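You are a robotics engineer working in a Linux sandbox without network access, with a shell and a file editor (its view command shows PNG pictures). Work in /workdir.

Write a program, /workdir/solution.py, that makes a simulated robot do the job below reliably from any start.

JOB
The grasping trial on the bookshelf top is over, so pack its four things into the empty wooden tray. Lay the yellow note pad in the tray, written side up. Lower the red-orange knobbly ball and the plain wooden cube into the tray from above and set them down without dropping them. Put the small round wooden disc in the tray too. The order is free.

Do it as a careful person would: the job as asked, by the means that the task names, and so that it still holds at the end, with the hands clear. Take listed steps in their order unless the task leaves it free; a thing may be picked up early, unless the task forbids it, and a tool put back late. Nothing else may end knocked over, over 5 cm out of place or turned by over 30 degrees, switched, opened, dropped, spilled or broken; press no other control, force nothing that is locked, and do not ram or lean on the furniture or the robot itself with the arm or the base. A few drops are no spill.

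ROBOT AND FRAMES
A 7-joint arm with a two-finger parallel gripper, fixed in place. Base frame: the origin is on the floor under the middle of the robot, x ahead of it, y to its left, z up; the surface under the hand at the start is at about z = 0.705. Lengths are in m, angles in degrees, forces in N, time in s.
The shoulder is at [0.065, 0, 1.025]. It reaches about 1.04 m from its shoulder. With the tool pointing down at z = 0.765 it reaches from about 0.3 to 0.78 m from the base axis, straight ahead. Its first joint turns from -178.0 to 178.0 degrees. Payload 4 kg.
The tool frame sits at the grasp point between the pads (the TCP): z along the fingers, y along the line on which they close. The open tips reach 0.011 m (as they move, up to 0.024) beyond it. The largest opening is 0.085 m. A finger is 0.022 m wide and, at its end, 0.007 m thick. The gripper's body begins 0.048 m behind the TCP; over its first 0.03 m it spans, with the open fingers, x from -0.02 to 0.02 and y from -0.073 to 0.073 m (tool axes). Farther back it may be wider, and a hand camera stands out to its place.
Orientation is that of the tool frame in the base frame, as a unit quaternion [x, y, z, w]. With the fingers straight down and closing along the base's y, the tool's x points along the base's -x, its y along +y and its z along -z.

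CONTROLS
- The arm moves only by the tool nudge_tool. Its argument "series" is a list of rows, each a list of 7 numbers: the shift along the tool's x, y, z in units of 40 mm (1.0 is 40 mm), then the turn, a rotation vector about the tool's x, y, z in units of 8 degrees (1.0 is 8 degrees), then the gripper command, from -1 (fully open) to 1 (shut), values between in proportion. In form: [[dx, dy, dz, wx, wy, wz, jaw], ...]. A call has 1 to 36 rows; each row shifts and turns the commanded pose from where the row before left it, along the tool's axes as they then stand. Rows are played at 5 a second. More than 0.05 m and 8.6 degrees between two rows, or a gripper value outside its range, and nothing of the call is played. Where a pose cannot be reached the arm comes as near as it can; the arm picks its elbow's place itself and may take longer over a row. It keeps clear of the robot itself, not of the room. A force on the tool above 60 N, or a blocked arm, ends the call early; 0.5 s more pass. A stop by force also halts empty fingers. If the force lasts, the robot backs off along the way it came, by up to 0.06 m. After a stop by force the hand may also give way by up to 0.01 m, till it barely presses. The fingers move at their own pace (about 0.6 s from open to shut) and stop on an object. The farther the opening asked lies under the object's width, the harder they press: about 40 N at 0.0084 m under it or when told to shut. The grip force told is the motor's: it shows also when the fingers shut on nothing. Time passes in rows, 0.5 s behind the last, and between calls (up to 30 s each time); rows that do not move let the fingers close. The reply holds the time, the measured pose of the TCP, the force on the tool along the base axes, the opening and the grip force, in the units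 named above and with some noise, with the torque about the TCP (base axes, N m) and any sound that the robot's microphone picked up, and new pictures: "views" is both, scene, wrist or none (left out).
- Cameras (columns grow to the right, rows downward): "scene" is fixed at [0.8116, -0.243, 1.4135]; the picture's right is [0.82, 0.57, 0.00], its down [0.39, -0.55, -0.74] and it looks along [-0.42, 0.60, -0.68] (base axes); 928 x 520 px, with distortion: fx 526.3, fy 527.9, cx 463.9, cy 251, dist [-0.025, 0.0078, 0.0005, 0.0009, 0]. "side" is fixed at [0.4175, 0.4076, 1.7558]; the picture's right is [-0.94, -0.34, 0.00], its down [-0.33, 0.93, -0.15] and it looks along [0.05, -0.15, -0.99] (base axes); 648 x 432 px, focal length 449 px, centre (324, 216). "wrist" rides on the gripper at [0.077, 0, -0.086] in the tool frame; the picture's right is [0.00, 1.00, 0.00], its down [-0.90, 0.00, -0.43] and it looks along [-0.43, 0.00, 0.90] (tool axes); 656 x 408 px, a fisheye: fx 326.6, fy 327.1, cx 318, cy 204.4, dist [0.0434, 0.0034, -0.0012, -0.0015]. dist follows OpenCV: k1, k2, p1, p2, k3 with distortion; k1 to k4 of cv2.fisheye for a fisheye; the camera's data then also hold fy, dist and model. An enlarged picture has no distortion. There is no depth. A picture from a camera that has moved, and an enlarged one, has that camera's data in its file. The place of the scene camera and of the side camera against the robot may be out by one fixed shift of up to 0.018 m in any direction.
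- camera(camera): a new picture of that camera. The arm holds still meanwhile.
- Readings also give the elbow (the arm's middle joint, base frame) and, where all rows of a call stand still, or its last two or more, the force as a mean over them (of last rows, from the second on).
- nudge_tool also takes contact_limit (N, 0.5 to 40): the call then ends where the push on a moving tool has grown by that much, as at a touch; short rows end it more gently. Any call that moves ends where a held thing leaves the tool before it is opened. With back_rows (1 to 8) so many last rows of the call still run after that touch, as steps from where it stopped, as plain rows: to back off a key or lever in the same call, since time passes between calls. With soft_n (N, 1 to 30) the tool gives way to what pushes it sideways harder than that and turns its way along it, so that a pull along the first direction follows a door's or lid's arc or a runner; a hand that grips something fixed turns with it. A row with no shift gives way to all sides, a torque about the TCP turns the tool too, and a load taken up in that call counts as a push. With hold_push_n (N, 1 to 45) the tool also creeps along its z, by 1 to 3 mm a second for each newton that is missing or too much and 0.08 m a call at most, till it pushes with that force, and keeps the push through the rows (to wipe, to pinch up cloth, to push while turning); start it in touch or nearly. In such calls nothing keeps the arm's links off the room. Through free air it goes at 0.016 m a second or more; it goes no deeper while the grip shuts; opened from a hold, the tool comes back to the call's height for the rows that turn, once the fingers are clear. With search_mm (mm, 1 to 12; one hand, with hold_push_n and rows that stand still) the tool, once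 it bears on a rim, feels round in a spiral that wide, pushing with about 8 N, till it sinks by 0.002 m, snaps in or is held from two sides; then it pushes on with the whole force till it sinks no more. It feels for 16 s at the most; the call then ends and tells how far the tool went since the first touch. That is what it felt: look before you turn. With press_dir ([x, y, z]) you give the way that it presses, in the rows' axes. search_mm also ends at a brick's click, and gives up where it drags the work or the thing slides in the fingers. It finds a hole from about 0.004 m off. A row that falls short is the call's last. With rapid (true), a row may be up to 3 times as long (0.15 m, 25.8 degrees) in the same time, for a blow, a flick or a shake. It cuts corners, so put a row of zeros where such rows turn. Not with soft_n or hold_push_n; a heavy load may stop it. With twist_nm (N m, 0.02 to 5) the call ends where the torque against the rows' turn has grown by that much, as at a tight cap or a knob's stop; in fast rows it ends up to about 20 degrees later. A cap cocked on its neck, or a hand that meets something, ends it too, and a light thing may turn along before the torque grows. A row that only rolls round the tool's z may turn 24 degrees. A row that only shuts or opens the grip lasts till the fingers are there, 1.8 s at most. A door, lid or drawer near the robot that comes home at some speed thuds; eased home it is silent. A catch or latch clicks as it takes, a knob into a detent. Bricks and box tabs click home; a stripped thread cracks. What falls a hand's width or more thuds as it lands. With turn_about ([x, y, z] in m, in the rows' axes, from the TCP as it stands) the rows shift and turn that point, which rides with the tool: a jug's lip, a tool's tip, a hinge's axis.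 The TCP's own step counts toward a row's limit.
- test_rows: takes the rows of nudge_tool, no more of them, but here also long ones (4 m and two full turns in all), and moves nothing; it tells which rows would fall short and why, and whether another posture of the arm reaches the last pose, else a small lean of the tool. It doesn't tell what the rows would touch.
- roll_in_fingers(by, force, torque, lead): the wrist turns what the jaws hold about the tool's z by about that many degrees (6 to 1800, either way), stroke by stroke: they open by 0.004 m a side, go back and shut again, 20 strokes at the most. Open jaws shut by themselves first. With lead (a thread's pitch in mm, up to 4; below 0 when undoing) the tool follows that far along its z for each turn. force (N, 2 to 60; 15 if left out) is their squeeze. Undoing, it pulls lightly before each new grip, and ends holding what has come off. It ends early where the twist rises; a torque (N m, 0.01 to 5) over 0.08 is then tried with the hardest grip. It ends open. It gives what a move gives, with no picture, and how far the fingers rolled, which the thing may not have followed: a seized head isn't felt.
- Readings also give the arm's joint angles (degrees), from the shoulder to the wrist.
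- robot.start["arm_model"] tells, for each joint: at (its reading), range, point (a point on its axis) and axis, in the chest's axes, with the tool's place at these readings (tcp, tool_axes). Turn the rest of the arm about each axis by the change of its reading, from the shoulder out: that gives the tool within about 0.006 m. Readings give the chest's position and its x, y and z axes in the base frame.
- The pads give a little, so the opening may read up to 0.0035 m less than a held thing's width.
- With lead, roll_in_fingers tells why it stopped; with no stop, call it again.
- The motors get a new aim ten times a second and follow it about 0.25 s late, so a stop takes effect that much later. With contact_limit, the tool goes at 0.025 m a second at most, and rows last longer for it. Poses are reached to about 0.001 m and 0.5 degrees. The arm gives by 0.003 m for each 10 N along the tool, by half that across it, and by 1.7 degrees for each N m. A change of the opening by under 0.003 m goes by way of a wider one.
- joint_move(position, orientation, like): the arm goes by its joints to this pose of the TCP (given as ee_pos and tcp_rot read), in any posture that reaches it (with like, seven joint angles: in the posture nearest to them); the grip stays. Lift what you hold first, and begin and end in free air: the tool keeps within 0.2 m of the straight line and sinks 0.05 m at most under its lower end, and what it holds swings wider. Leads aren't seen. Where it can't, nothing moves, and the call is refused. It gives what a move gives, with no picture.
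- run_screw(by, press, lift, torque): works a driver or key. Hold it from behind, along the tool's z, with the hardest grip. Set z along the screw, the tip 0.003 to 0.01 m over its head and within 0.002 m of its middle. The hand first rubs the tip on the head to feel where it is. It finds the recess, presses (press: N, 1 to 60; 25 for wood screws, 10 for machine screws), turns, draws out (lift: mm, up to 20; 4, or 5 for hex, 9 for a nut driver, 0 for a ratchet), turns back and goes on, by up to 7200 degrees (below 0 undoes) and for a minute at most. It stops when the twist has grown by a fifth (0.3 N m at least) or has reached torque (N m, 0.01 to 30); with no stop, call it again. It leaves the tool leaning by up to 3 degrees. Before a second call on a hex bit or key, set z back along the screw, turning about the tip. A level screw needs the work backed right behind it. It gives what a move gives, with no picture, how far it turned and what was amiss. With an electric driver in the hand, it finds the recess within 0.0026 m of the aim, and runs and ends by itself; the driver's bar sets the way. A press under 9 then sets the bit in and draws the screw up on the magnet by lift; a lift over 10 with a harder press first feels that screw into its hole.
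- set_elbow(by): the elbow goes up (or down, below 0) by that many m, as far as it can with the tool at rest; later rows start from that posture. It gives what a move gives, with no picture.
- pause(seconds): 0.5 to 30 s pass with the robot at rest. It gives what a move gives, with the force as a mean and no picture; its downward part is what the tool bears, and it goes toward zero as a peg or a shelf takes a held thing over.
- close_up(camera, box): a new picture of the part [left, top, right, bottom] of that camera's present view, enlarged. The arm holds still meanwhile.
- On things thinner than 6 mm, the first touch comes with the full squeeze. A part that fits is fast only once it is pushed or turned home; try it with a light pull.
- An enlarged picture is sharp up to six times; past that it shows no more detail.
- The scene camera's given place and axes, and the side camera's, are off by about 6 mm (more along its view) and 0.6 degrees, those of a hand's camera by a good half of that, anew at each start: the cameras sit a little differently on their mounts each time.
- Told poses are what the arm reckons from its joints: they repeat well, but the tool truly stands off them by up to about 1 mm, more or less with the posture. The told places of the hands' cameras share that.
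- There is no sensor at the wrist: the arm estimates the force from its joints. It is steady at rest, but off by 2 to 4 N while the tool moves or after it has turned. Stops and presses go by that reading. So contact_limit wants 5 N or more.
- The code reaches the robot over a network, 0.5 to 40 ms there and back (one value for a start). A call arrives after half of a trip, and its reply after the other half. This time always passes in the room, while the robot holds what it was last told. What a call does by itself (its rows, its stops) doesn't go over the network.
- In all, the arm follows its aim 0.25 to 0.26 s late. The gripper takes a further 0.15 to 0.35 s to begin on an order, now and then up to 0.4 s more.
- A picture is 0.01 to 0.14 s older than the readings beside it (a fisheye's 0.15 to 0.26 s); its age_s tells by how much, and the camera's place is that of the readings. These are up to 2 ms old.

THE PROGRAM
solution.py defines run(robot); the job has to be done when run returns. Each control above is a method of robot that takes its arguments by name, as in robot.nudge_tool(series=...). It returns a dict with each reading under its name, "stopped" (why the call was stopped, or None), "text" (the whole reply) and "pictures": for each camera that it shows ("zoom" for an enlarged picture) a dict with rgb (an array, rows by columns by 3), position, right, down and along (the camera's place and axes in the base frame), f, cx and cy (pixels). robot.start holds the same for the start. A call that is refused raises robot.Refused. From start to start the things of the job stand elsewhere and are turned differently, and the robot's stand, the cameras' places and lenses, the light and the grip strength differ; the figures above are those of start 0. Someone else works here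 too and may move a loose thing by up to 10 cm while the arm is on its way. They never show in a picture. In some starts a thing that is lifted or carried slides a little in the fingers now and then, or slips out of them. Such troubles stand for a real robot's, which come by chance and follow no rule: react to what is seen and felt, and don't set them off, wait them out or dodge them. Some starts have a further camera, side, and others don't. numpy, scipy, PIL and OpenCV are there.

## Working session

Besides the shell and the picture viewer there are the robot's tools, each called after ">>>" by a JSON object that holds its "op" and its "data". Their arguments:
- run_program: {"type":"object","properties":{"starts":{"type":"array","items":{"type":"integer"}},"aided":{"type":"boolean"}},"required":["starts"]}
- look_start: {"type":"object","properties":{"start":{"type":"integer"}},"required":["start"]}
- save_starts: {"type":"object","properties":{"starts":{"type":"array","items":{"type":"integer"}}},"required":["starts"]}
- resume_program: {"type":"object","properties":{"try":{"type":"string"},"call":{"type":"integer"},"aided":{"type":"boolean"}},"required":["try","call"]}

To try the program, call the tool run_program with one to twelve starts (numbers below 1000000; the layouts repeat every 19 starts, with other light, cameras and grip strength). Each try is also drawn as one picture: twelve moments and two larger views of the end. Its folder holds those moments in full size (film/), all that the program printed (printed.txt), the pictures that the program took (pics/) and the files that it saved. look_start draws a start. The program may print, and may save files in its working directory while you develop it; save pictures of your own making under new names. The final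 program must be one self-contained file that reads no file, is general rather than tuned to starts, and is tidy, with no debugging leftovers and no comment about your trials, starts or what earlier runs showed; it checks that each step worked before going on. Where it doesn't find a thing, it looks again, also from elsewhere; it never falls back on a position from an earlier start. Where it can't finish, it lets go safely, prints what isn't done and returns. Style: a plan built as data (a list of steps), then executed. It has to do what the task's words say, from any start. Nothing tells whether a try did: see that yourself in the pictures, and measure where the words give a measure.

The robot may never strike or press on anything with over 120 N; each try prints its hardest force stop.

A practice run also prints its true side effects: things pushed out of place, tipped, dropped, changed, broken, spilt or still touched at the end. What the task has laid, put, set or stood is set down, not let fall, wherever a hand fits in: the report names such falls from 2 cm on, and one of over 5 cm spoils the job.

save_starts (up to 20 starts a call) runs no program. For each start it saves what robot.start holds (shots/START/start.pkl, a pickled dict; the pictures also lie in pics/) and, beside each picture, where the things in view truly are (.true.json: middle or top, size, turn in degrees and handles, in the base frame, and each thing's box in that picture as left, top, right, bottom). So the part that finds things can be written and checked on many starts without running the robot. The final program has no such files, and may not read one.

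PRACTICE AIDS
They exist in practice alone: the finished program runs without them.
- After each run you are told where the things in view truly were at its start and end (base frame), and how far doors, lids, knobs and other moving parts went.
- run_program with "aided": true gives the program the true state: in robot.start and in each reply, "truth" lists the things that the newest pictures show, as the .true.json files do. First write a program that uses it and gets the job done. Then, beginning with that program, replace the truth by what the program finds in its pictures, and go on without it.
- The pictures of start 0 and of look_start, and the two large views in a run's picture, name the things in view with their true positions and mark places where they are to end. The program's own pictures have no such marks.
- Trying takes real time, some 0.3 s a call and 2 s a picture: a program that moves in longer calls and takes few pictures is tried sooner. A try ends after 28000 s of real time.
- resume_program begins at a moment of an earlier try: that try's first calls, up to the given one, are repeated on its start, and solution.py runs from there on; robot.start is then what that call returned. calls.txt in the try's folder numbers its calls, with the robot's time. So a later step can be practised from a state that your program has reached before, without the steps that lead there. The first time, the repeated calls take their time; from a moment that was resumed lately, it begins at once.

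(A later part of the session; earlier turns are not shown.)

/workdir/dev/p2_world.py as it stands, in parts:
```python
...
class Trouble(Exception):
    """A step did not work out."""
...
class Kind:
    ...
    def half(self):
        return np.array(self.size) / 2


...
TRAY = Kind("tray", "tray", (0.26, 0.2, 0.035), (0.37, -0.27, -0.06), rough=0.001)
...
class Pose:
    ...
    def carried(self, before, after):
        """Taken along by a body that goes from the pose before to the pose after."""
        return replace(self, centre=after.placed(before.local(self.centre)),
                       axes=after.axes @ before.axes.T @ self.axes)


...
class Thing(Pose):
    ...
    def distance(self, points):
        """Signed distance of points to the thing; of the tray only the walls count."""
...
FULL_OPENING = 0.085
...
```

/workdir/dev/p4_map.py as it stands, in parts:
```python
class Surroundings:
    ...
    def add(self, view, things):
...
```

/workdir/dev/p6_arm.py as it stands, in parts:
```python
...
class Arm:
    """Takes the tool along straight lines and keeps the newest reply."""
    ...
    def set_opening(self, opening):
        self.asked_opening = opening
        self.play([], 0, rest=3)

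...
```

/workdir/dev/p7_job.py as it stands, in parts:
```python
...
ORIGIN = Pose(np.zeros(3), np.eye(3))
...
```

```bash
cd /workdir/dev; cat p7_job.py; cat build.sh logwrap.py
```

```text
# ---------------------------------------------------------------------------------------------
# The steps of the job
# ---------------------------------------------------------------------------------------------

ORDER = (PAD, DISC, CUBE, BALL)              # the flat things first, so that the hand has room; what rolls last
ORIGIN = Pose(np.zeros(3), np.eye(3))
TRAVEL_Z = SHELF_Z + 0.15                    # the empty hand clears everything on the shelf from here up
GAZE = np.array([-0.26, 0.0, 0.966])         # the hand camera's line of sight past the fingers (tool frame)
SURE, LIKELY = 0.58, 0.4                     # scores: for a new find, and for a thing seen where it was expected
SHIFTING = (0.025, 0.025, 0, 0, 0, 0.3)      # spans within which a thing on the shelf is tracked
SLIDING = (0.015, 0.004, 0.02, 0, 0.5, 0)    # and one in the fingers (tool frame)


class Packer:
    """Knows where the things were last seen and does the steps of the plan."""

    def __init__(self, robot):
        self.robot, self.arm, self.surroundings = robot, Arm(robot), Surroundings()
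        self.fixed_cameras = [camera for camera in robot.start["pictures"] if camera != "wrist"]
        self.things = {}
        self.off_centre = {}     # how far from the middle of the view each thing was when it was measured
        self.laid = set()        # the things that were last let go while they stood on something
        self.mount = None
        self.in_hand = None      # the held thing, in the tool frame
        self.in_sight = None     # the same as it appears to the hand camera; a squeezed thing looks nearer

    # Looking

    def ground(self, kind):
        """The height that kind stands on, as a function of the place."""
        tray = None if kind is TRAY else self.things.get(TRAY)
        return lambda point: SHELF_Z + (TRAY_FLOOR if tray and tray.covers(point) else 0.0)

    def in_tray(self, thing):
        tray = self.things[TRAY]
        return tray.covers(thing.hull, -TRAY_WALL / 2).all() and thing.foot < tray.top - 0.01

    def packed(self, but=None):
        return [thing for kind, thing in self.things.items() if kind not in (TRAY, but) and self.in_tray(thing)]

    def standing(self):
        """The things that are not in the hand."""
        return [thing for kind, thing in self.things.items() if not self.in_hand or kind is not self.in_hand.kind]

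    def space(self, near, but):
        return Space(self.surroundings, self.standing(), near, but)

    def look(self):
        return View(self.arm.picture("wrist"), "wrist", self.mount)

    def look_down_at(self, point):
        """Takes the hand above a place and measures all that shows there. Returns the view and the finds."""
        point = np.array([*point[:2], SHELF_Z + 0.02])
        for lean in range(10, 50, 5):
            axes = tool_axes(bearing(point), lean)
            pose = Pose(point - axes @ (0.27 * GAZE + self.mount), axes).no_lower_than(TRAVEL_Z)
            if np.linalg.norm((pose.placed(WRIST) - SHOULDER)[:2]) < 0.55:
                break
        self.arm.move(self.arm.pose.no_lower_than(TRAVEL_Z), pose)
        view, finds = self.check_hold() if self.in_hand else self.look(), {}
        for kind in (TRAY, *ORDER):
            radius = 0.15 if kind is TRAY else 0.25
            finds.update({kind: thing for thing in detect(view, kind, point, radius, self.ground(kind))[:1]})
            if kind in finds and finds[kind].score > SURE:
                off_centre = np.linalg.norm((finds[kind].centre - point)[:2])
                if off_centre < max(0.1, self.off_centre.get(kind, np.inf)):
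                    self.things[kind], self.off_centre[kind] = finds[kind], off_centre
        self.surroundings.add(view, [thing for thing in finds.values() if thing.score > SURE] + self.standing())
        dbg("  look", self.arm.reply["t"], point[:2].round(3), [(k.name, f.centre[:2].round(4).tolist(), round(float(f.score), 2)) for k, f in finds.items() if f.score > 0.3])
        return view, finds

    def sightings(self, views, kind):
        """Where the fixed cameras' views suggest that kind is, the likeliest first."""
        found = [thing for view in views for thing in detect(view, kind, SHOULDER, 0.95, self.ground(kind))]
        return sorted((thing for thing in found if thing.score > LIKELY), key=lambda thing: -thing.score)

    def places_to_look(self, kind):
        """Where it was last seen, where the fixed cameras now see something like it, then all over the shelf."""
        if kind in self.things:
            yield self.things[kind].centre
        views = [View(self.arm.picture(camera), camera) for camera in self.fixed_cameras]
        yield from [thing.centre for thing in self.sightings(views, kind)[:4]]
        spots = SHOULDER * [1, 1, 0] + SHELF_Z * UP + np.concatenate([0.45 * circle(16), 0.67 * circle(24)])
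        wood = np.max([view.at(cv2.blur(view.likeness(SHELF_TINT), (61, 61)), spots) for view in views], 0)
        yield from sorted(spots[wood > 0.2], key=lambda spot: np.linalg.norm(spot - self.arm.pose.centre))[:8]

    def search(self, kind):
        """Finds kind with the hand camera from straight above. Returns that view and its finds."""
        for place in self.places_to_look(kind):
            for _ in range(3):
                view, finds = self.look_down_at(place)
                if kind not in finds or finds[kind].score < LIKELY:
                    break
                if np.linalg.norm((finds[kind].centre - place)[:2]) > 0.05:
                    place = finds[kind].centre
                elif finds[kind].score > SURE:
                    return view, finds
                else:
                    break
        raise Trouble(f"the {kind.name} is nowhere to be seen")

    # Holding

    @property
    def held(self):
        return self.in_hand.carried(ORIGIN, self.arm.pose)

    def holds(self):
        """Whether the fingers stand as far apart as the thing that they should hold is wide."""
        kind = self.in_hand and self.in_hand.kind
        return bool(kind) and self.arm.asked_opening + 0.004 < self.arm.opening < kind.size[0] + 0.004

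    def check_hold(self):
        """Measures whether the held thing has slid in the fingers, and returns the view past it."""
        if not self.holds():
            raise Trouble("it slipped out of the fingers")
        view = self.look()
        unmoved = fit(view.from_tool(), self.in_sight, np.divide(SLIDING, 30), share=0.5)
        seen = track(view.from_tool(), self.in_sight, SLIDING)
        dbg("  hold", self.arm.reply["t"], (seen.centre * 1000).round(1), round(seen.tilt, 1), round(unmoved.score, 2), round(seen.score, 2), self.arm.opening, round(np.abs(seen.hull - self.in_sight.hull).max(), 4))
        if seen.score > max(SURE, unmoved.score + 0.15):
            self.in_hand, self.in_sight = self.in_hand.carried(self.in_sight, seen), seen
        view.hide(self.in_sight.carried(ORIGIN, view.tool).hull)
        return view

    def check_tray(self, view):
        """Sees that the tray's edges, as far as they show, are still where they were measured."""
        score = fit(view, self.things[TRAY], (0.005, 0.005, 0, 0, 0, 0.03), share=0).score
        dbg("  tray", round(score, 2))
        if 0 < score < 0.66:
            raise Trouble("the tray has moved")

    def carrying_height(self, goal):
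        """How high the foot of the held thing has to be for it and the hand to pass over all on the way to goal."""
        start, tops = self.arm.pose.centre, SHELF_Z + self.surroundings.heights(self.standing())
        for thing in self.standing():
            tops = np.maximum(tops, thing.top * thing.covers(self.surroundings.cells))
        aside = self.surroundings.distances_from_way(start, goal)
        points = np.vstack([self.arm.pose.placed(hand_points(opening_for(self.in_hand.kind))), self.held.hull])
        radii, heights = np.linalg.norm((points - start)[:, :2], axis=1), points[:, 2] - self.held.foot
        needs = [tops[aside < radius + 0.02].max() - heights[radii >= radius].min()
                 for radius in np.arange(0, radii.max(), 0.01)]
        return max(*needs, self.things[TRAY].top) + 0.02

    def place_for_held(self):
        kind, tray = self.in_hand.kind, self.things[TRAY]
        slot = choose_slot(kind, tray, self.packed(but=kind))
        place, clearance = choose_place(self.space(tray.centre, kind), self.held, self.arm.pose, tray, slot)
        dbg("  place", place.centre.round(4), slot.round(4), round(heading(place.axes[:, 0])), round(clearance, 4))
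        if clearance < 0:
            raise Trouble("the tray has no room for it within reach")
        return place

    def let_go(self):
        """Opens the fingers just enough and draws the hand straight up; on its next move it opens fully."""
        if self.holds():
            self.laid.add(self.in_hand.kind)
        if self.in_hand:
            self.things[self.in_hand.kind] = self.held
            if self.arm.opening > self.arm.asked_opening + 0.002:
                self.arm.set_opening(min(FULL_OPENING, max(opening_for(self.in_hand.kind), self.arm.opening + 0.006)))
        self.in_hand = None
        self.arm.move(self.arm.pose.no_lower_than(TRAVEL_Z - 0.04), speed=0.08)
        self.arm.asked_opening = FULL_OPENING

    # The steps

    def survey(self, _):
        """Finds the things roughly in the fixed cameras, takes up a good posture and calibrates the hand camera."""
        views = [View(self.robot.start, camera) for camera in self.fixed_cameras]
        for kind in (TRAY, *ORDER):
            self.things.update({kind: thing for thing in self.sightings(views, kind)[:1]})
        self.arm.reset(towards=self.things.get(TRAY, self.arm.pose).centre)
        replies = (self.robot.start, self.arm.picture("wrist"), self.arm.picture("wrist"))
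        self.mount = np.median([camera_mount(reply) for reply in replies], 0)
        dbg("  mount", self.mount * 1000, self.arm.reply["joint angles"])

    def locate(self, kind):
        """Measures the tray, the thing and what stands between them, all anew."""
        if abs(self.arm.reply["joint angles"][2]) > 30:      # the elbow has swung out
            self.arm.reset(towards=self.arm.pose.centre)
        self.surroundings, self.off_centre = Surroundings(), {}
        self.search(TRAY)
        self.search(kind)
        aside = self.surroundings.distances_from_way(self.things[kind].centre, self.things[TRAY].centre)
        for side in (-90, 90, -90):      # what seems to stand high on the way is looked at from the side
            heights = self.surroundings.heights(self.standing())
            doubtful = (heights > TRAY.size[2]) & (aside < 0.12)
            if doubtful.any():
                spot = self.surroundings.cells[doubtful][aside[doubtful].argmin()]
                self.look_down_at(spot + turned(bearing(spot) + side) @ [0.08, 0, 0])

    def grasp(self, kind):
        """Comes down on the thing in stages, measuring it again at each, and closes the fingers on it."""
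        slot = choose_slot(kind, self.things[TRAY], self.packed(but=kind))
        for side in [*circle(4) @ turned(bearing(self.things[kind].centre) - 45).T, None]:
            thing = self.things[kind]
            pose, clearance = choose_grasp(self.space(thing.centre, kind), thing, slot)
            dbg("  grasp", pose.centre.round(4), round(heading(pose.axes[:, 0])), round(np.degrees(np.arcsin(pose.axes[2, 0]))), round(clearance, 4))
            if clearance > ROOM / 2 or side is None:
                break
            self.look_down_at(thing.centre + 0.1 * side)
        if clearance < -0.002:
            raise Trouble("the fingers have no room round it")
        self.arm.asked_opening = opening_for(kind)
        tips = pose.placed(hand_points(opening_for(kind)))[:, 2].min()
        self.arm.move(pose.no_lower_than(TRAVEL_Z), pose.raised(0.075))
        for lift in (thing.top + 0.01 - tips, 0.0, None):
            seen = track(self.look(), thing, SHIFTING)
            dbg("  stage", self.arm.reply["t"], ((seen.centre - thing.centre) * 1000).round(1), (self.arm.pose.local(seen.centre) * 1000).round(1), round(seen.score, 2))
            if seen.score < SURE or np.linalg.norm(seen.centre - thing.centre) > 0.006:
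                raise Trouble("it has moved")
            pose, thing = pose.carried(thing, seen), seen
            if lift is not None and self.arm.feel(pose.raised(lift)):
                raise Trouble("the hand met something on its way down")
        self.in_hand = self.in_sight = thing.carried(self.arm.pose, ORIGIN)
        self.laid.discard(kind)
        self.arm.set_opening(kind.size[0] - kind.give - 0.012)
        dbg("  grip", self.arm.opening, self.arm.reply["gripper_force"], self.arm.reply["joint angles"])
        if not self.holds():
            raise Trouble("the fingers did not close on it")
        self.in_sight = track(self.look().from_tool(), self.in_hand, SLIDING)
        dbg("  sight", (self.in_sight.centre * 1000).round(1), round(self.in_sight.tilt, 1), round(self.in_sight.score, 2))

    def carry(self, _):
        """Lifts the thing just clear of all on its way and takes it over its place in the tray."""
        height = self.carrying_height(self.place_for_held().centre)
        dbg("  height", round(height - SHELF_Z, 3))
        self.arm.move(self.arm.pose.raised(height - self.held.foot), speed=0.08)
        self.check_hold()
        lifted, place = self.arm.pose.raised(height - self.held.foot), self.place_for_held()
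        self.arm.move(lifted, place.raised(height - SHELF_Z - TRAY_FLOOR), speed=0.12)

    def set_down(self, _):
        """Lowers the thing till it touches the tray's floor, and only then lets go."""
        floor = SHELF_Z + TRAY_FLOOR
        self.check_tray(self.check_hold())
        place = self.place_for_held()
        self.arm.move(place.no_lower_than(self.arm.pose.centre[2]), speed=0.08)
        touched = self.arm.feel(place.raised(0.012))
        self.check_tray(self.check_hold())
        touched = touched or self.arm.feel(place.raised(-0.008), speed=0.01)
        self.check_hold()
        dbg("  down", touched, round(self.held.foot - floor, 4), (self.arm.pose.centre - place.centre).round(4))
        if not touched or self.held.foot > floor + 0.007:
            raise Trouble("it did not come down on the tray's floor")
        self.let_go()

    def confirm(self, kind):
        """Sees that the thing lies in the tray as it should."""
        view, finds = self.search(TRAY)
        if kind not in finds or finds[kind].score < LIKELY or not self.in_tray(finds[kind]):
            raise Trouble("it is not in the tray")
        if kind not in self.laid:
            raise Trouble("it got into the tray without being set down")
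        if kind is PAD and not shows_writing(view, finds[kind]):
            raise Trouble("its written side is not up")

    def find_tray(self, _):
        self.search(TRAY)

    def free_hand(self, _):
        """Sets down what is still held right where it is, and takes the open hand up."""
        if self.holds():
            self.arm.feel(self.arm.pose.raised(SHELF_Z - 0.005 - self.held.foot), speed=0.015)
        self.let_go()


# ---------------------------------------------------------------------------------------------
# The plan
# ---------------------------------------------------------------------------------------------

Step = namedtuple("Step", "action kind")
PLACING = (Packer.carry, Packer.set_down, Packer.confirm)
PACKING = (Packer.locate, Packer.grasp, *PLACING)
TRIES_IN_A_ROW, MOST_TRIES = 3, 9


def steps(actions, *kinds):
    return [Step(action, kind) for kind in kinds for action in actions]


def mended(plan, failed, failures, holding):
    """The plan to go on with after a step has failed, the so-manieth for its thing."""
    kind = failed.kind
    rest = list(dropwhile(lambda step: step.kind is kind, plan))
    if failures >= MOST_TRIES:
        return rest if failed.action is Packer.free_hand else steps([Packer.free_hand], kind) + rest
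    if holding:
        return steps([Packer.find_tray, *PLACING], kind) + rest
    if failures % TRIES_IN_A_ROW:
        return steps([Packer.free_hand, *PACKING], kind) + rest
    return steps([Packer.free_hand], kind) + rest + steps(PACKING, kind) + steps([Packer.confirm], *ORDER)


def run(robot):
    packer, failures, undone = Packer(robot), Counter(), dict.fromkeys(ORDER, "it was not begun")
    plan = steps([Packer.survey], TRAY) + steps(PACKING, *ORDER) + steps([Packer.confirm], *ORDER)
    while plan:
        step = plan.pop(0)
        dbg(step.action.__name__, step.kind.name, packer.arm.reply["t"])
        try:
            step.action(packer, step.kind)
            if step.action is Packer.confirm:
                undone.pop(step.kind, None)
        except (Trouble, robot.Refused) as trouble:
            dbg("TROUBLE", trouble); print("TROUBLE", step.action.__name__, step.kind.name, packer.arm.reply["t"], str(trouble)[:100])
            failures[step.kind] += 1
            undone[step.kind] = trouble
            plan = mended(plan, step, failures[step.kind], packer.holds())
    for kind, reason in undone.items():
        print(f"Not done: the {kind.name} ({reason}).")
    if not undone:
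        print("All four things are in the tray.")
#!/bin/bash
cd /workdir/dev
if [ "$1" = final ]; then cat p[0-9]_*.py | grep -v '^ *dbg(' > ../solution.py
else cat p[0-9]_*.py $1 logwrap.py > ../solution.py; fi
python3 -m py_compile ../solution.py; rm -rf ../__pycache__


# ---- development wrapper (not part of the final program) ----
_run = run
def run(robot):
    import pickle, time as _t
    log = []
    import builtins, functools
    globals()['dbg'] = functools.partial(builtins.print, file=open('dbg.txt', 'w'), flush=True)
    class W:
        Refused = robot.Refused
        start = robot.start
        def __getattr__(self, name):
            f = getattr(robot, name)
            def g(**kw):
                r = f(**kw)
                log.append((name, kw, r))
                return r
            return g
    log.append(('start', {}, robot.start))
    try:
        _run(W())
    finally:
        import cv2, copy
        out = []
        for n, kw, r in log:
            r = dict(r)
            r['pictures'] = {c: {**p, 'rgb': cv2.imencode('.png', p['rgb'])[1]} for c, p in (r.get('pictures') or {}).items()}
            out.append((n, kw, r))
        pickle.dump(out, open('log.pkl', 'wb'))
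        print('cpu', round(_t.process_time(), 1))
```

```bash
cd /workdir/dev; cat lib.py common.py ev.py show.py ed.py; ls ../runs | tail -30; du -sh ../runs; df -h /workdir | tail -1
```

```text
import glob as _g
for _f in sorted(_g.glob('/workdir/dev/p[0-9]_*.py')): exec(compile(open(_f).read(),_f,'exec'))
from common import *
np.set_printoptions(precision=2,suppress=True,linewidth=200)
NAMES={PAD:'note pad',CUBE:'wooden cube',DISC:'wooden disc',BALL:'knobbly ball',TRAY:'block tray'}
import re,glob,sys
def mount_of(d):
    l=[l for l in open(d+'/dbg.txt') if 'mount' in l][0]
    return np.array(list(map(float,re.search(r'\[(.*?)\]',l).group(1).split())))/1000
def true_things(r):
    T=truth(r)
    return {k:Thing(np.array(T[n]['centre']),turned(T[n].get('yaw',0)),k) for k,n in NAMES.items() if n in T}
import pickle, json, numpy as np, os
def load(i):
    s=pickle.load(open(f'/workdir/shots/{i}/start.pkl','rb'))
    t=json.load(open(f'/workdir/shots/{i}/pics/000_scene.true.json'))['things']
    T={}
    for o in t:
        if 'centre' in o: T.setdefault(o['name'],o)
    return s,T
import cv2, glob
def loadrun(d):
    L=pickle.load(open(d+'/log.pkl','rb'))
    for n,kw,r in L:
        for p in r['pictures'].values(): p['rgb']=cv2.imdecode(p['rgb'],1)
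    return L
def sheet(ims,name,cols=4,w=480):
    ims=[cv2.resize(i,(w,int(w*408/656)),interpolation=cv2.INTER_AREA) for i in ims]
    while len(ims)%cols: ims.append(ims[0]*0)
    cv2.imwrite(name,np.vstack([np.hstack(ims[k:k+cols]) for k in range(0,len(ims),cols)])[:,:,::-1],[cv2.IMWRITE_JPEG_QUALITY,90])
def truth(r): return {o['name']:o for o in r.get('truth') or [] if 'centre' in o}
_loadrun=loadrun
def loadrun(d):
    out=[]; last={}
    for n,k,r in _loadrun(d):
        last={**last,**r}; out.append((n,k,last))
    return out
from lib import *
import sys
for d in sys.argv[1:]:
    L=pickle.load(open(d+'/log.pkl','rb')); last={}; rel={}; cur={}; out=[]
    for i,(n,k,r) in enumerate(L):
        cur={**cur,**r}
        if r.get('stopped') and 'as much as was' not in r['stopped']: out.append(f"#{i} {cur['t']} STOP {r['stopped'][:70]}")
        if not r['pictures']: continue
        tool=tool_pose(cur)
        for name,o in truth(r).items():
            if name not in NAMES.values(): 
                if name not in ('book','square peg','board marker','marker cap') and name in last and np.linalg.norm(last[name]-o['centre'])>0.003: out.append(f"#{i} {cur['t']} {name} moved {((o['centre']-last[name])*1000).round()}")
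                last[name]=np.array(o['centre']); continue
            c=np.array(o['centre']); loc=tool.local(c); held=name!='block tray' and cur['gripper_force']>5 and np.linalg.norm(loc)<0.045
            if held:
                if name in rel and np.linalg.norm(loc-rel[name])>0.002: out.append(f"#{i} {cur['t']} {name} slid {((loc-rel[name])*1000).round()} {({k:v for k,v in o.items() if 'tilt' in k or 'tip' in k})}")
                rel[name]=loc
            else:
                rel.pop(name,None)
                if name in last and np.linalg.norm(c-last[name])>0.003: out.append(f"#{i} {cur['t']} {name} moved {((c-last[name])*1000).round()}")
            last[name]=c
    print(d.split('/')[-1], '; '.join(out)[:900])
from lib import *
import sys
L=loadrun(sys.argv[1]); a,b=map(float,sys.argv[2:4]); ims=[]
for i,(n,k,r) in enumerate(L):
    if a<=r['t']<=b:
        if n!='camera': print(i,r['t'],n,len(k.get('series',[])),k.get('contact_limit',''),r['ee_pos'],'F',r['contact_force'],'o',r['opening'],r['gripper_force'],np.round(r['joint angles']).astype(int),(r['stopped'] or '')[:60])
        for c,p in r['pictures'].items():
            im=p['rgb'].copy(); cv2.putText(im,f"{i} {r['t']}",(5,25),0,0.9,(255,255,0),2); ims.append(im)
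sheet(ims,'v1.jpg',cols=min(4,len(ims)),w=420)
def sub(path,*pairs):
    s=open(path).read()
    for a,b in zip(pairs[::2],pairs[1::2]):
        assert s.count(a)==1,(s.count(a),a)
        s=s.replace(a,b)
    open(path,'w').write(s)
def between(path,a,b,new):
    s=open(path).read(); i=s.index(a); j=s.index(b,i) if b else len(s)
    open(path,'w').write(s[:i]+new+s[j:])
009_start1
009_start13
009_start14
009_start17
009_start5
009_start7
010_start100
010_start101
010_start102
010_start103
010_start104
010_start105
010_start106
010_start107
010_start108
010_start109
010_start110
010_start111
011_start2011
011_start2012
011_start2013
011_start2014
011_start2015
011_start2016
011_start2017
011_start2018
011_start27182
011_start31415
011_start777001
011_start999999
2.0G	../runs
/dev/vda        252G  3.8G   78G   5% /
```

```bash
cd /workdir/dev; cat > inj_drop.py <<'EOF'


# ---- development only: opens the fingers once for each thing in mid-carry; no side camera ----
import sys as _sys, random as _random, zlib as _zlib
_rng = _random.Random(); _dropped = set(); _move = Arm.move
def _move2(self, *goals, speed=0.2):
    f = _sys._getframe(1)
    if f.f_code.co_name == 'carry' and len(goals) == 2:
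        p = f.f_locals['self']; kind = p.in_hand.kind
        if kind not in _dropped:
            _dropped.add(kind)
            line = self.line(self.pose, goals[1], 0.03)
            tray = p.things[TRAY]
            near = [q for q in line if abs(tray.distance(np.array([*p.in_hand.carried(ORIGIN, q).centre[:2], tray.centre[2]]))) < kind.half[0]]
            q = _rng.choice(near if near and _rng.random() < 0.7 else line)
            _move(self, q, speed=0.12)
            asked = self.asked_opening
            self.set_opening(min(FULL_OPENING, kind.size[0] + 0.008)); self.set_opening(asked)
            dbg('INJECTED DROP', kind.name, self.reply['t'])
            raise Trouble('injected drop')
    return _move(self, *goals, speed=speed)
Arm.move = _move2
_run0 = run
def run(robot):
    _rng.seed(_zlib.crc32(robot.start['pictures']['scene']['rgb'].tobytes()))
    robot.start['pictures'].pop('side', None)
    _run0(robot)
EOF
./build.sh inj_drop.py
```

```text
(no output)
```

>>> {"op": "run_program", "data": {"starts": [200,201,202,203,204,205], "aided": true}}

```text
start 200: the program ran to its end; ended at 576 s after 388 calls; force stops 0; side effects: ball on the floor; picture: runs/012_start200/film.png
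truly, at the start (base frame, m): note pad middle [0.558, 0.009, 0.71], turned -125.0 degrees; block tray top [0.35, 0.593, 0.71], turned 126.0 degrees; knobbly ball middle [0.207, 0.46, 0.736]; wooden cube middle [0.228, 0.351, 0.73], turned -36.0 degrees; wooden disc middle [0.399, 0.25, 0.716], turned 134.0 degrees; block tray middle [0.35, 0.593, 0.722], turned 126.0 degrees; square peg middle [0.099, 0.679, 0.742], turned -55.0 degrees; square peg middle [0.021, 0.714, 0.742], turned -25.0 degrees; book middle [0.246, 0.426, 0.633], turned -44.0 degrees; book middle [0.248, 0.428, 0.6], turned -45.0 degrees
truly, at the end (base frame, m): note pad middle [0.393, 0.424, 0.728], turned -54.0 degrees; block tray top [0.35, 0.593, 0.71], turned 126.0 degrees; knobbly ball middle [0.424, 0.527, 0.031]; wooden cube middle [0.421, 0.575, 0.736], turned -51.0 degrees; wooden disc middle [0.282, 0.613, 0.722], turned 73.0 degrees; block tray middle [0.35, 0.593, 0.722], turned 126.0 degrees; book middle [0.246, 0.426, 0.633], turned -44.0 degrees; square peg middle [0.099, 0.679, 0.742], turned -55.0 degrees; book middle [0.248, 0.428, 0.6], turned -45.0 degrees; book middle [0.241, 0.424, 0.573], turned -45.0 degrees; book middle [0.244, 0.425, 0.556], turned -44.0 degrees; square peg middle [0.021, 0.714, 0.742], turned -25.0 degrees; book middle [0.237, 0.42, 0.533], turned -45.0 degrees; marker cap middle [0.601, 0.567, 1.217], turned 45.0 degrees; book middle [0.235, 0.417, 0.505], turned -44.0 degrees; power adapter middle [0.625, 0.296, 0.716], turned -19.0 degrees
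truly, parts that move: joystick turns from -20 (shut) to 20 (open) degrees: -0 at the start, -0 to -0 on the way, -0 at the end; controller power button slides from 0 (shut) to 2 (open) mm: -0 at the start, -0 to -0 on the way, -0 at the end; controller auto button slides from 0 (shut) to 2 (open) mm: -0 at the start, -0 to -0 on the way, -0 at the end; controller zero button slides from 0 (shut) to 2 (open) mm: -0 at the start, -0 to -0 on the way, -0 at the end; supply power button slides from 0 (shut) to 2 (open) mm: -0 at the start, -0 to -0 on the way, -0 at the end
TROUBLE carry note pad 46.4 injected drop
TROUBLE grasp note pad 67.9 it has moved
TROUBLE grasp note pad 77.8 it has moved
TROUBLE carry wooden disc 106.2 injected drop
TROUBLE carry wooden cube 166.7 injected drop
TROUBLE carry knobbly ball 221.4 injected drop
TROUBLE locate knobbly ball 257.1 the knobbly ball is nowhere to be seen
TROUBLE locate knobbly ball 294.1 the knobbly ball is nowhere to be seen
TROUBLE confirm note pad 299.2 it is not in the tray
TROUBLE grasp note pad 314.5 it has moved
TROUBLE grasp note pad 324.2 it has moved
TROUBLE confirm knobbly ball 332.3 it is not in the tray
TROUBLE locate knobbly ball 367.2 the knobbly ball is nowhere to be seen
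TROUBLE locate knobbly ball 407.9 the knobbly ball is nowhere to be seen
TROUBLE grasp note pad 422.0 it has moved
TROUBLE grasp note pad 432.0 it has moved
TROUBLE grasp note pad 441.9 it has moved
TROUBLE confirm knobbly ball 450.1 it is not in the tray
TROUBLE locate knobbly ball 486.6 the knobbly ball is nowhere to be seen
TROUBLE locate knobbly ball 528.9 the knobbly ball is nowhere to be seen
TROUBLE confirm note pad 534.2 it is not in the tray
TROUBLE confirm knobbly ball 542.9 it is not in the tray
TROUBLE grasp note pad 553.2 it has moved
TROUBLE confirm knobbly ball 561.6 it is not in the tray
TROUBLE confirm note pad 565.1 it is not in the tray
TROUBLE confirm knobbly ball 573.6 it is not in the tray
Not done: the note pad (it is not in the tray).
Not done: the knobbly ball (it is not in the tray).
cpu 118.2

start 201: the program ran to its end; ended at 343 s after 242 calls; force stops 0; side effects: none; picture: runs/012_start201/film.png
truly, at the start (base frame, m): note pad middle [0.652, 0.079, 0.71], turned -162.0 degrees; block tray top [0.473, 0.591, 0.71], turned -141.0 degrees; knobbly ball middle [0.313, 0.495, 0.736]; wooden cube middle [0.383, 0.395, 0.73], turned 170.0 degrees; wooden disc middle [0.59, 0.328, 0.716], turned 121.0 degrees; block tray middle [0.473, 0.591, 0.722], turned -141.0 degrees; square peg middle [0.186, 0.696, 0.742], turned -55.0 degrees; square peg middle [0.109, 0.731, 0.742], turned -25.0 degrees; book middle [0.352, 0.462, 0.633], turned -44.0 degrees
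truly, at the end (base frame, m): note pad middle [0.457, 0.518, 0.716], turned 39.0 degrees; block tray top [0.473, 0.591, 0.71], turned -141.0 degrees; knobbly ball middle [0.478, 0.652, 0.742]; wooden cube middle [0.541, 0.595, 0.736], turned 128.0 degrees; wooden disc middle [0.405, 0.585, 0.722], turned 160.0 degrees; block tray middle [0.473, 0.591, 0.722], turned -141.0 degrees; square peg middle [0.186, 0.696, 0.742], turned -55.0 degrees; book middle [0.347, 0.459, 0.573], turned -45.0 degrees; book middle [0.35, 0.46, 0.556], turned -44.0 degrees; book middle [0.343, 0.456, 0.533], turned -45.0 degrees; power adapter middle [0.731, 0.331, 0.716], turned -19.0 degrees; book middle [0.341, 0.452, 0.505], turned -44.0 degrees; square peg middle [0.109, 0.731, 0.742], turned -25.0 degrees; axis sketch middle [0.551, 0.195, 0.705], its own corners [[0.465, 0.208, 0.705], [0.566, 0.109, 0.705], [0.638, 0.182, 0.705], [0.536, 0.281, 0.705]], 100% lying open; book middle [0.343, 0.454, 0.484], turned -45.0 degrees; book middle [0.539, 0.258, 0.568], turned -50.0 degrees
truly, parts that move: joystick turns from -20 (shut) to 20 (open) degrees: -0 at the start, -0 to -0 on the way, -0 at the end; controller power button slides from 0 (shut) to 2 (open) mm: -0 at the start, -0 to -0 on the way, -0 at the end; supply power button slides from 0 (shut) to 2 (open) mm: -0 at the start, -0 to -0 on the way, -0 at the end; controller auto button slides from 0 (shut) to 2 (open) mm: -0 at the start, -0 to -0 on the way, -0 at the end; controller zero button slides from 0 (shut) to 2 (open) mm: -0 at the start, -0 to -0 on the way, -0 at the end
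TROUBLE carry note pad 42.7 injected drop
TROUBLE grasp note pad 57.5 it has moved
TROUBLE grasp note pad 70.1 it has moved
TROUBLE carry wooden disc 117.1 injected drop
TROUBLE carry wooden cube 172.1 injected drop
TROUBLE carry knobbly ball 215.8 injected drop
TROUBLE confirm note pad 254.7 it is not in the tray
All four things are in the tray.
cpu 54.9

start 202: the program ran to its end; ended at 580 s after 390 calls; force stops 0; side effects: ball on the floor; picture: runs/012_start202/film.png
truly, at the start (base frame, m): note pad middle [0.629, 0.012, 0.71], turned 65.0 degrees; block tray top [0.433, 0.538, 0.71], turned -53.0 degrees; knobbly ball middle [0.277, 0.46, 0.736]; wooden cube middle [0.414, 0.22, 0.73], turned 102.0 degrees; wooden disc middle [0.363, 0.383, 0.716], turned -22.0 degrees; block tray middle [0.433, 0.538, 0.722], turned -53.0 degrees; axis sketch middle [0.516, 0.159, 0.705], its own corners [[0.43, 0.172, 0.705], [0.531, 0.073, 0.705], [0.602, 0.147, 0.705], [0.501, 0.245, 0.705]], 100% lying open; joystick middle [0.765, -0.074, 0.793], turned to -0.0 degrees (shut -20.0, open 20.0); barrel plug middle [0.678, 0.101, 0.71], turned -94.0 degrees; adapter lead middle [0.683, 0.172, 0.71]; controller power button middle [0.792, -0.003, 0.751], slid to -0.0 (shut 0.0, open 0.002); controller auto button middle [0.808, -0.015, 0.751], slid to -0.0 (shut 0.0, open 0.002); joystick controller middle [0.788, -0.042, 0.734], turned -36.0 degrees; controller zero button middle [0.824, -0.026, 0.751], slid to -0.0 (shut 0.0, open 0.002)
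truly, at the end (base frame, m): note pad middle [0.45, 0.444, 0.716], turned 37.0 degrees; block tray top [0.433, 0.538, 0.71], turned -53.0 degrees; knobbly ball middle [-0.78, -1.747, 0.031]; wooden cube middle [0.502, 0.52, 0.736], turned 127.0 degrees; wooden disc middle [0.362, 0.557, 0.722], turned -144.0 degrees; block tray middle [0.433, 0.538, 0.722], turned -53.0 degrees; square peg middle [0.058, 0.567, 0.742], turned -55.0 degrees; power adapter middle [0.696, 0.296, 0.716], turned -19.0 degrees; axis sketch middle [0.516, 0.159, 0.705], its own corners [[0.43, 0.172, 0.705], [0.531, 0.073, 0.705], [0.602, 0.147, 0.705], [0.501, 0.245, 0.705]], 100% lying open; book middle [0.306, 0.417, 0.505], turned -44.0 degrees; board marker middle [0.537, 0.719, 1.217], turned 45.0 degrees; marker cap middle [0.672, 0.567, 1.217], turned 45.0 degrees; marker cap middle [0.496, 0.76, 1.217], turned 45.0 degrees; book middle [0.308, 0.419, 0.484], turned -45.0 degrees; board marker middle [0.668, 0.604, 1.217], turned -135.0 degrees; book middle [0.503, 0.222, 0.568], turned -50.0 degrees
truly, parts that move: joystick turns from -20 (shut) to 20 (open) degrees: -0 at the start, -0 to -0 on the way, -0 at the end; controller power button slides from 0 (shut) to 2 (open) mm: -0 at the start, -0 to -0 on the way, -0 at the end; controller auto button slides from 0 (shut) to 2 (open) mm: -0 at the start, -0 to -0 on the way, -0 at the end; controller zero button slides from 0 (shut) to 2 (open) mm: -0 at the start, -0 to -0 on the way, -0 at the end; supply power button slides from 0 (shut) to 2 (open) mm: -0 at the start, -0 to -0 on the way, -0 at the end
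TROUBLE grasp note pad 35.6 it has moved
TROUBLE carry note pad 78.9 injected drop
TROUBLE grasp note pad 91.5 it has moved
TROUBLE carry wooden disc 115.0 injected drop
TROUBLE carry wooden cube 181.7 injected drop
TROUBLE carry knobbly ball 225.4 injected drop
TROUBLE locate knobbly ball 250.2 the knobbly ball is nowhere to be seen
TROUBLE locate knobbly ball 278.5 the knobbly ball is nowhere to be seen
TROUBLE confirm note pad 284.5 it got into the tray without being set down
TROUBLE grasp note pad 305.1 it has moved
TROUBLE grasp note pad 326.0 it has moved
TROUBLE confirm knobbly ball 333.7 it is not in the tray
TROUBLE locate knobbly ball 359.4 the knobbly ball is nowhere to be seen
TROUBLE locate knobbly ball 387.9 the knobbly ball is nowhere to be seen
TROUBLE grasp note pad 411.8 it has moved
TROUBLE grasp note pad 433.7 it has moved
TROUBLE grasp note pad 455.3 it has moved
TROUBLE confirm knobbly ball 463.6 it is not in the tray
TROUBLE locate knobbly ball 491.0 the knobbly ball is nowhere to be seen
TROUBLE locate knobbly ball 521.9 the knobbly ball is nowhere to be seen
TROUBLE confirm note pad 528.0 it got into the tray without being set down
TROUBLE confirm knobbly ball 536.2 it is not in the tray
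TROUBLE grasp note pad 558.3 it has moved
TROUBLE confirm knobbly ball 566.5 it is not in the tray
TROUBLE confirm note pad 569.8 it got into the tray without being set down
TROUBLE confirm knobbly ball 577.6 it is not in the tray
Not done: the note pad (it got into the tray without being set down).
Not done: the knobbly ball (it is not in the tray).
cpu 128.7

start 203: the program ran to its end; ended at 762 s after 523 calls; force stops 0; side effects: none; picture: runs/012_start203/film.png
truly, at the start (base frame, m): note pad middle [0.641, 0.068, 0.71], turned 164.0 degrees; block tray top [0.42, 0.649, 0.71], turned 43.0 degrees; knobbly ball middle [0.277, 0.531, 0.736]; wooden cube middle [0.31, 0.436, 0.73], turned -85.0 degrees; wooden disc middle [0.393, 0.338, 0.716], turned -79.0 degrees; block tray middle [0.42, 0.649, 0.722], turned 43.0 degrees; square peg middle [0.047, 0.759, 0.742], turned -55.0 degrees; square peg middle [-0.031, 0.794, 0.742], turned -25.0 degrees
truly, at the end (base frame, m): note pad middle [0.479, 0.666, 0.716], turned 133.0 degrees; block tray top [0.417, 0.643, 0.71], turned 42.0 degrees; knobbly ball middle [0.353, 0.592, 0.742]; wooden cube middle [0.391, 0.544, 0.736], turned -78.0 degrees; wooden disc middle [0.355, 0.651, 0.722], turned -64.0 degrees; block tray middle [0.417, 0.643, 0.722], turned 42.0 degrees; square peg middle [0.047, 0.759, 0.742], turned -55.0 degrees; book middle [0.308, 0.489, 0.484], turned -45.0 degrees; axis sketch middle [0.516, 0.23, 0.705], its own corners [[0.43, 0.243, 0.705], [0.531, 0.144, 0.705], [0.602, 0.217, 0.705], [0.501, 0.316, 0.705]], 100% lying open; power adapter middle [0.696, 0.367, 0.716], turned -19.0 degrees; book middle [0.503, 0.293, 0.568], turned -50.0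 degrees; book middle [0.484, 0.299, 0.548], turned -45.0 degrees
truly, parts that move: joystick turns from -20 (shut) to 20 (open) degrees: -0 at the start, -0 to -0 on the way, -0 at the end; controller power button slides from 0 (shut) to 2 (open) mm: -0 at the start, -0 to -0 on the way, -0 at the end; controller auto button slides from 0 (shut) to 2 (open) mm: -0 at the start, -0 to -0 on the way, -0 at the end; controller zero button slides from 0 (shut) to 2 (open) mm: -0 at the start, -0 to -0 on the way, -0 at the end; supply power button slides from 0 (shut) to 2 (open) mm: -0 at the start, -0 to -0 on the way, -0 at the end
oden disc 96.2 injected drop
TROUBLE carry wooden cube 165.9 injected drop
TROUBLE grasp wooden cube 191.8 the hand met something on its way down
TROUBLE grasp wooden cube 218.0 the hand met something on its way down
TROUBLE carry knobbly ball 241.5 injected drop
TROUBLE grasp knobbly ball 267.9 the hand met something on its way down
TROUBLE grasp knobbly ball 296.6 the hand met something on its way down
TROUBLE confirm note pad 301.4 it is not in the tray
TROUBLE grasp note pad 323.8 it has moved
TROUBLE grasp note pad 347.1 it has moved
TROUBLE confirm wooden cube 353.7 it got into the tray without being set down
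TROUBLE grasp wooden cube 379.8 the hand met something on its way down
TROUBLE grasp wooden cube 408.5 the hand met something on its way down
TROUBLE confirm knobbly ball 413.5 it got into the tray without being set down
TROUBLE grasp knobbly ball 431.2 the fingers have no room round it
TROUBLE grasp knobbly ball 450.8 the fingers have no room round it
TROUBLE confirm wooden cube 500.8 it got into the tray without being set down
TROUBLE grasp wooden cube 529.4 the hand met something on its way down
TROUBLE grasp wooden cube 558.9 the hand met something on its way down
TROUBLE confirm knobbly ball 564.3 it got into the tray without being set down
TROUBLE grasp knobbly ball 583.0 the fingers have no room round it
TROUBLE grasp knobbly ball 611.4 the hand met something on its way down
TROUBLE grasp wooden cube 639.6 the hand met something on its way down
TROUBLE confirm wooden cube 650.0 it got into the tray without being set down
TROUBLE confirm knobbly ball 653.3 it got into the tray without being set down
TROUBLE confirm wooden cube 661.5 it got into the tray without being set down
TROUBLE confirm knobbly ball 664.8 it got into the tray without being set down
TROUBLE confirm wooden cube 703.5 it got into the tray without being set down
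TROUBLE confirm knobbly ball 706.7 it got into the tray without being set down
TROUBLE grasp wooden cube 734.2 the hand met something on its way down
TROUBLE confirm wooden cube 744.3 it got into the tray without being set down
TROUBLE confirm knobbly ball 747.7 it got into the tray without being set down
TROUBLE confirm wooden cube 755.9 it got into the tray without being set down
TROUBLE confirm knobbly ball 759.6 it got into the tray without being set down
Not done: the wooden cube (it got into the tray without being set down).
Not done: the knobbly ball (it got into the tray without being set down).
cpu 182.7

start 204: the program ran to its end; ended at 351 s after 241 calls; force stops 0; side effects: none; picture: runs/012_start204/film.png
truly, at the start (base frame, m): note pad middle [0.619, -0.033, 0.71], turned -159.0 degrees; block tray top [0.373, 0.587, 0.71], turned 45.0 degrees; knobbly ball middle [0.242, 0.425, 0.736]; wooden cube middle [0.175, 0.448, 0.73], turned -104.0 degrees; wooden disc middle [0.425, 0.325, 0.716], turned 171.0 degrees; block tray middle [0.373, 0.587, 0.722], turned 45.0 degrees; square peg middle [0.027, 0.536, 0.742], turned -55.0 degrees; square peg middle [-0.051, 0.571, 0.742], turned -25.0 degrees; board marker middle [0.502, 0.683, 1.217], turned 45.0 degrees
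truly, at the end (base frame, m): note pad middle [0.409, 0.422, 0.728], turned -59.0 degrees; block tray top [0.374, 0.587, 0.71], turned 45.0 degrees; knobbly ball middle [0.373, 0.64, 0.742]; wooden cube middle [0.437, 0.604, 0.736], turned 139.0 degrees; wooden disc middle [0.293, 0.582, 0.722], turned 139.0 degrees; block tray middle [0.374, 0.587, 0.722], turned 45.0 degrees; square peg middle [0.027, 0.536, 0.742], turned -55.0 degrees; board marker middle [0.502, 0.683, 1.217], turned 45.0 degrees; marker cap middle [0.461, 0.724, 1.217], turned 45.0 degrees; board marker middle [0.633, 0.569, 1.217], turned -135.0 degrees; square peg middle [-0.051, 0.571, 0.742], turned -25.0 degrees; marker cap middle [0.637, 0.531, 1.217], turned 45.0 degrees
truly, parts that move: joystick turns from -20 (shut) to 20 (open) degrees: -0 at the start, -0 to -0 on the way, -0 at the end; controller power button slides from 0 (shut) to 2 (open) mm: -0 at the start, -0 to -0 on the way, -0 at the end; controller auto button slides from 0 (shut) to 2 (open) mm: -0 at the start, -0 to -0 on the way, -0 at the end; controller zero button slides from 0 (shut) to 2 (open) mm: -0 at the start, -0 to -0 on the way, -0 at the end; supply power button slides from 0 (shut) to 2 (open) mm: -0 at the start, -0 to -0 on the way, -0 at the end
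TROUBLE carry note pad 46.1 injected drop
TROUBLE grasp note pad 57.7 it has moved
TROUBLE grasp note pad 69.3 it has moved
TROUBLE carry wooden disc 93.7 injected drop
TROUBLE carry wooden cube 152.7 injected drop
TROUBLE carry knobbly ball 223.7 injected drop
TROUBLE confirm note pad 259.5 it is not in the tray
TROUBLE grasp note pad 270.1 it has moved
TROUBLE grasp note pad 281.8 it has moved
TROUBLE grasp note pad 300.3 it has moved
TROUBLE grasp note pad 312.1 it has moved
TROUBLE grasp note pad 323.8 it has moved
TROUBLE grasp note pad 342.3 it has moved
Not done: the note pad (it has moved).
cpu 59.1

start 205: the program ran to its end; ended at 654 s after 435 calls; force stops 0; side effects: ball on the floor; picture: runs/012_start205/film.png
truly, at the start (base frame, m): note pad middle [0.611, 0.023, 0.71], turned 42.0 degrees; block tray top [0.464, 0.602, 0.71], turned 119.0 degrees; knobbly ball middle [0.277, 0.46, 0.736]; wooden cube middle [0.306, 0.329, 0.73], turned 109.0 degrees; wooden disc middle [0.527, 0.345, 0.716], turned -54.0 degrees; block tray middle [0.464, 0.602, 0.722], turned 119.0 degrees; square peg middle [0.139, 0.596, 0.742], turned -55.0 degrees; square peg middle [0.061, 0.631, 0.742], turned -25.0 degrees
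truly, at the end (base frame, m): note pad middle [0.491, 0.432, 0.729], turned 29.0 degrees; block tray top [0.464, 0.602, 0.71], turned 119.0 degrees; knobbly ball middle [-0.999, 0.467, 0.032]; wooden cube middle [0.525, 0.571, 0.736], turned 162.0 degrees; wooden disc middle [0.397, 0.629, 0.722], turned 103.0 degrees; block tray middle [0.464, 0.602, 0.722], turned 119.0 degrees; square peg middle [0.139, 0.596, 0.742], turned -55.0 degrees; book middle [0.319, 0.428, 0.6], turned -45.0 degrees; book middle [0.312, 0.424, 0.573], turned -45.0 degrees; book middle [0.315, 0.425, 0.556], turned -44.0 degrees; book middle [0.308, 0.42, 0.533], turned -45.0 degrees; square peg middle [0.061, 0.631, 0.742], turned -25.0 degrees; power adapter middle [0.696, 0.296, 0.716], turned -19.0 degrees; book middle [0.306, 0.417, 0.505], turned -44.0 degrees; marker cap middle [0.672, 0.567, 1.217], turned 45.0 degrees; axis sketch middle [0.516, 0.159, 0.705], its own corners [[0.43, 0.172, 0.705], [0.531, 0.073, 0.705], [0.602, 0.147, 0.705], [0.501, 0.245, 0.705]], 100% lying open
truly, parts that move: joystick turns from -20 (shut) to 20 (open) degrees: -0 at the start, -0 to -0 on the way, -0 at the end; controller power button slides from 0 (shut) to 2 (open) mm: -0 at the start, -0 to -0 on the way, -0 at the end; controller auto button slides from 0 (shut) to 2 (open) mm: -0 at the start, -0 to -0 on the way, -0 at the end; controller zero button slides from 0 (shut) to 2 (open) mm: -0 at the start, -0 to -0 on the way, -0 at the end; supply power button slides from 0 (shut) to 2 (open) mm: -0 at the start, -0 to -0 on the way, -0 at the end
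TROUBLE carry note pad 45.6 injected drop
TROUBLE locate note pad 100.3 the note pad is nowhere to be seen
TROUBLE locate note pad 156.8 the note pad is nowhere to be seen
TROUBLE carry wooden disc 182.6 injected drop
TROUBLE carry wooden cube 241.8 injected drop
TROUBLE carry knobbly ball 318.2 injected drop
TROUBLE locate knobbly ball 350.4 the knobbly ball is nowhere to be seen
TROUBLE locate knobbly ball 384.1 the knobbly ball is nowhere to be seen
TROUBLE confirm note pad 388.6 it is not in the tray
TROUBLE grasp note pad 401.3 it has moved
TROUBLE grasp note pad 413.3 it has moved
TROUBLE confirm knobbly ball 422.6 it is not in the tray
TROUBLE locate knobbly ball 456.1 the knobbly ball is nowhere to be seen
TROUBLE locate knobbly ball 491.6 the knobbly ball is nowhere to be seen
TROUBLE grasp note pad 504.2 it has moved
TROUBLE grasp note pad 516.8 it has moved
TROUBLE grasp note pad 529.3 it has moved
TROUBLE confirm knobbly ball 539.5 it is not in the tray
TROUBLE locate knobbly ball 574.1 the knobbly ball is nowhere to be seen
TROUBLE locate knobbly ball 609.2 the knobbly ball is nowhere to be seen
TROUBLE confirm note pad 613.9 it is not in the tray
TROUBLE confirm knobbly ball 621.6 it is not in the tray
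TROUBLE grasp note pad 631.3 it has moved
TROUBLE confirm knobbly ball 639.9 it is not in the tray
TROUBLE confirm note pad 643.4 it is not in the tray
TROUBLE confirm knobbly ball 651.2 it is not in the tray
Not done: the note pad (it is not in the tray).
Not done: the knobbly ball (it is not in the tray).
cpu 139.1
```

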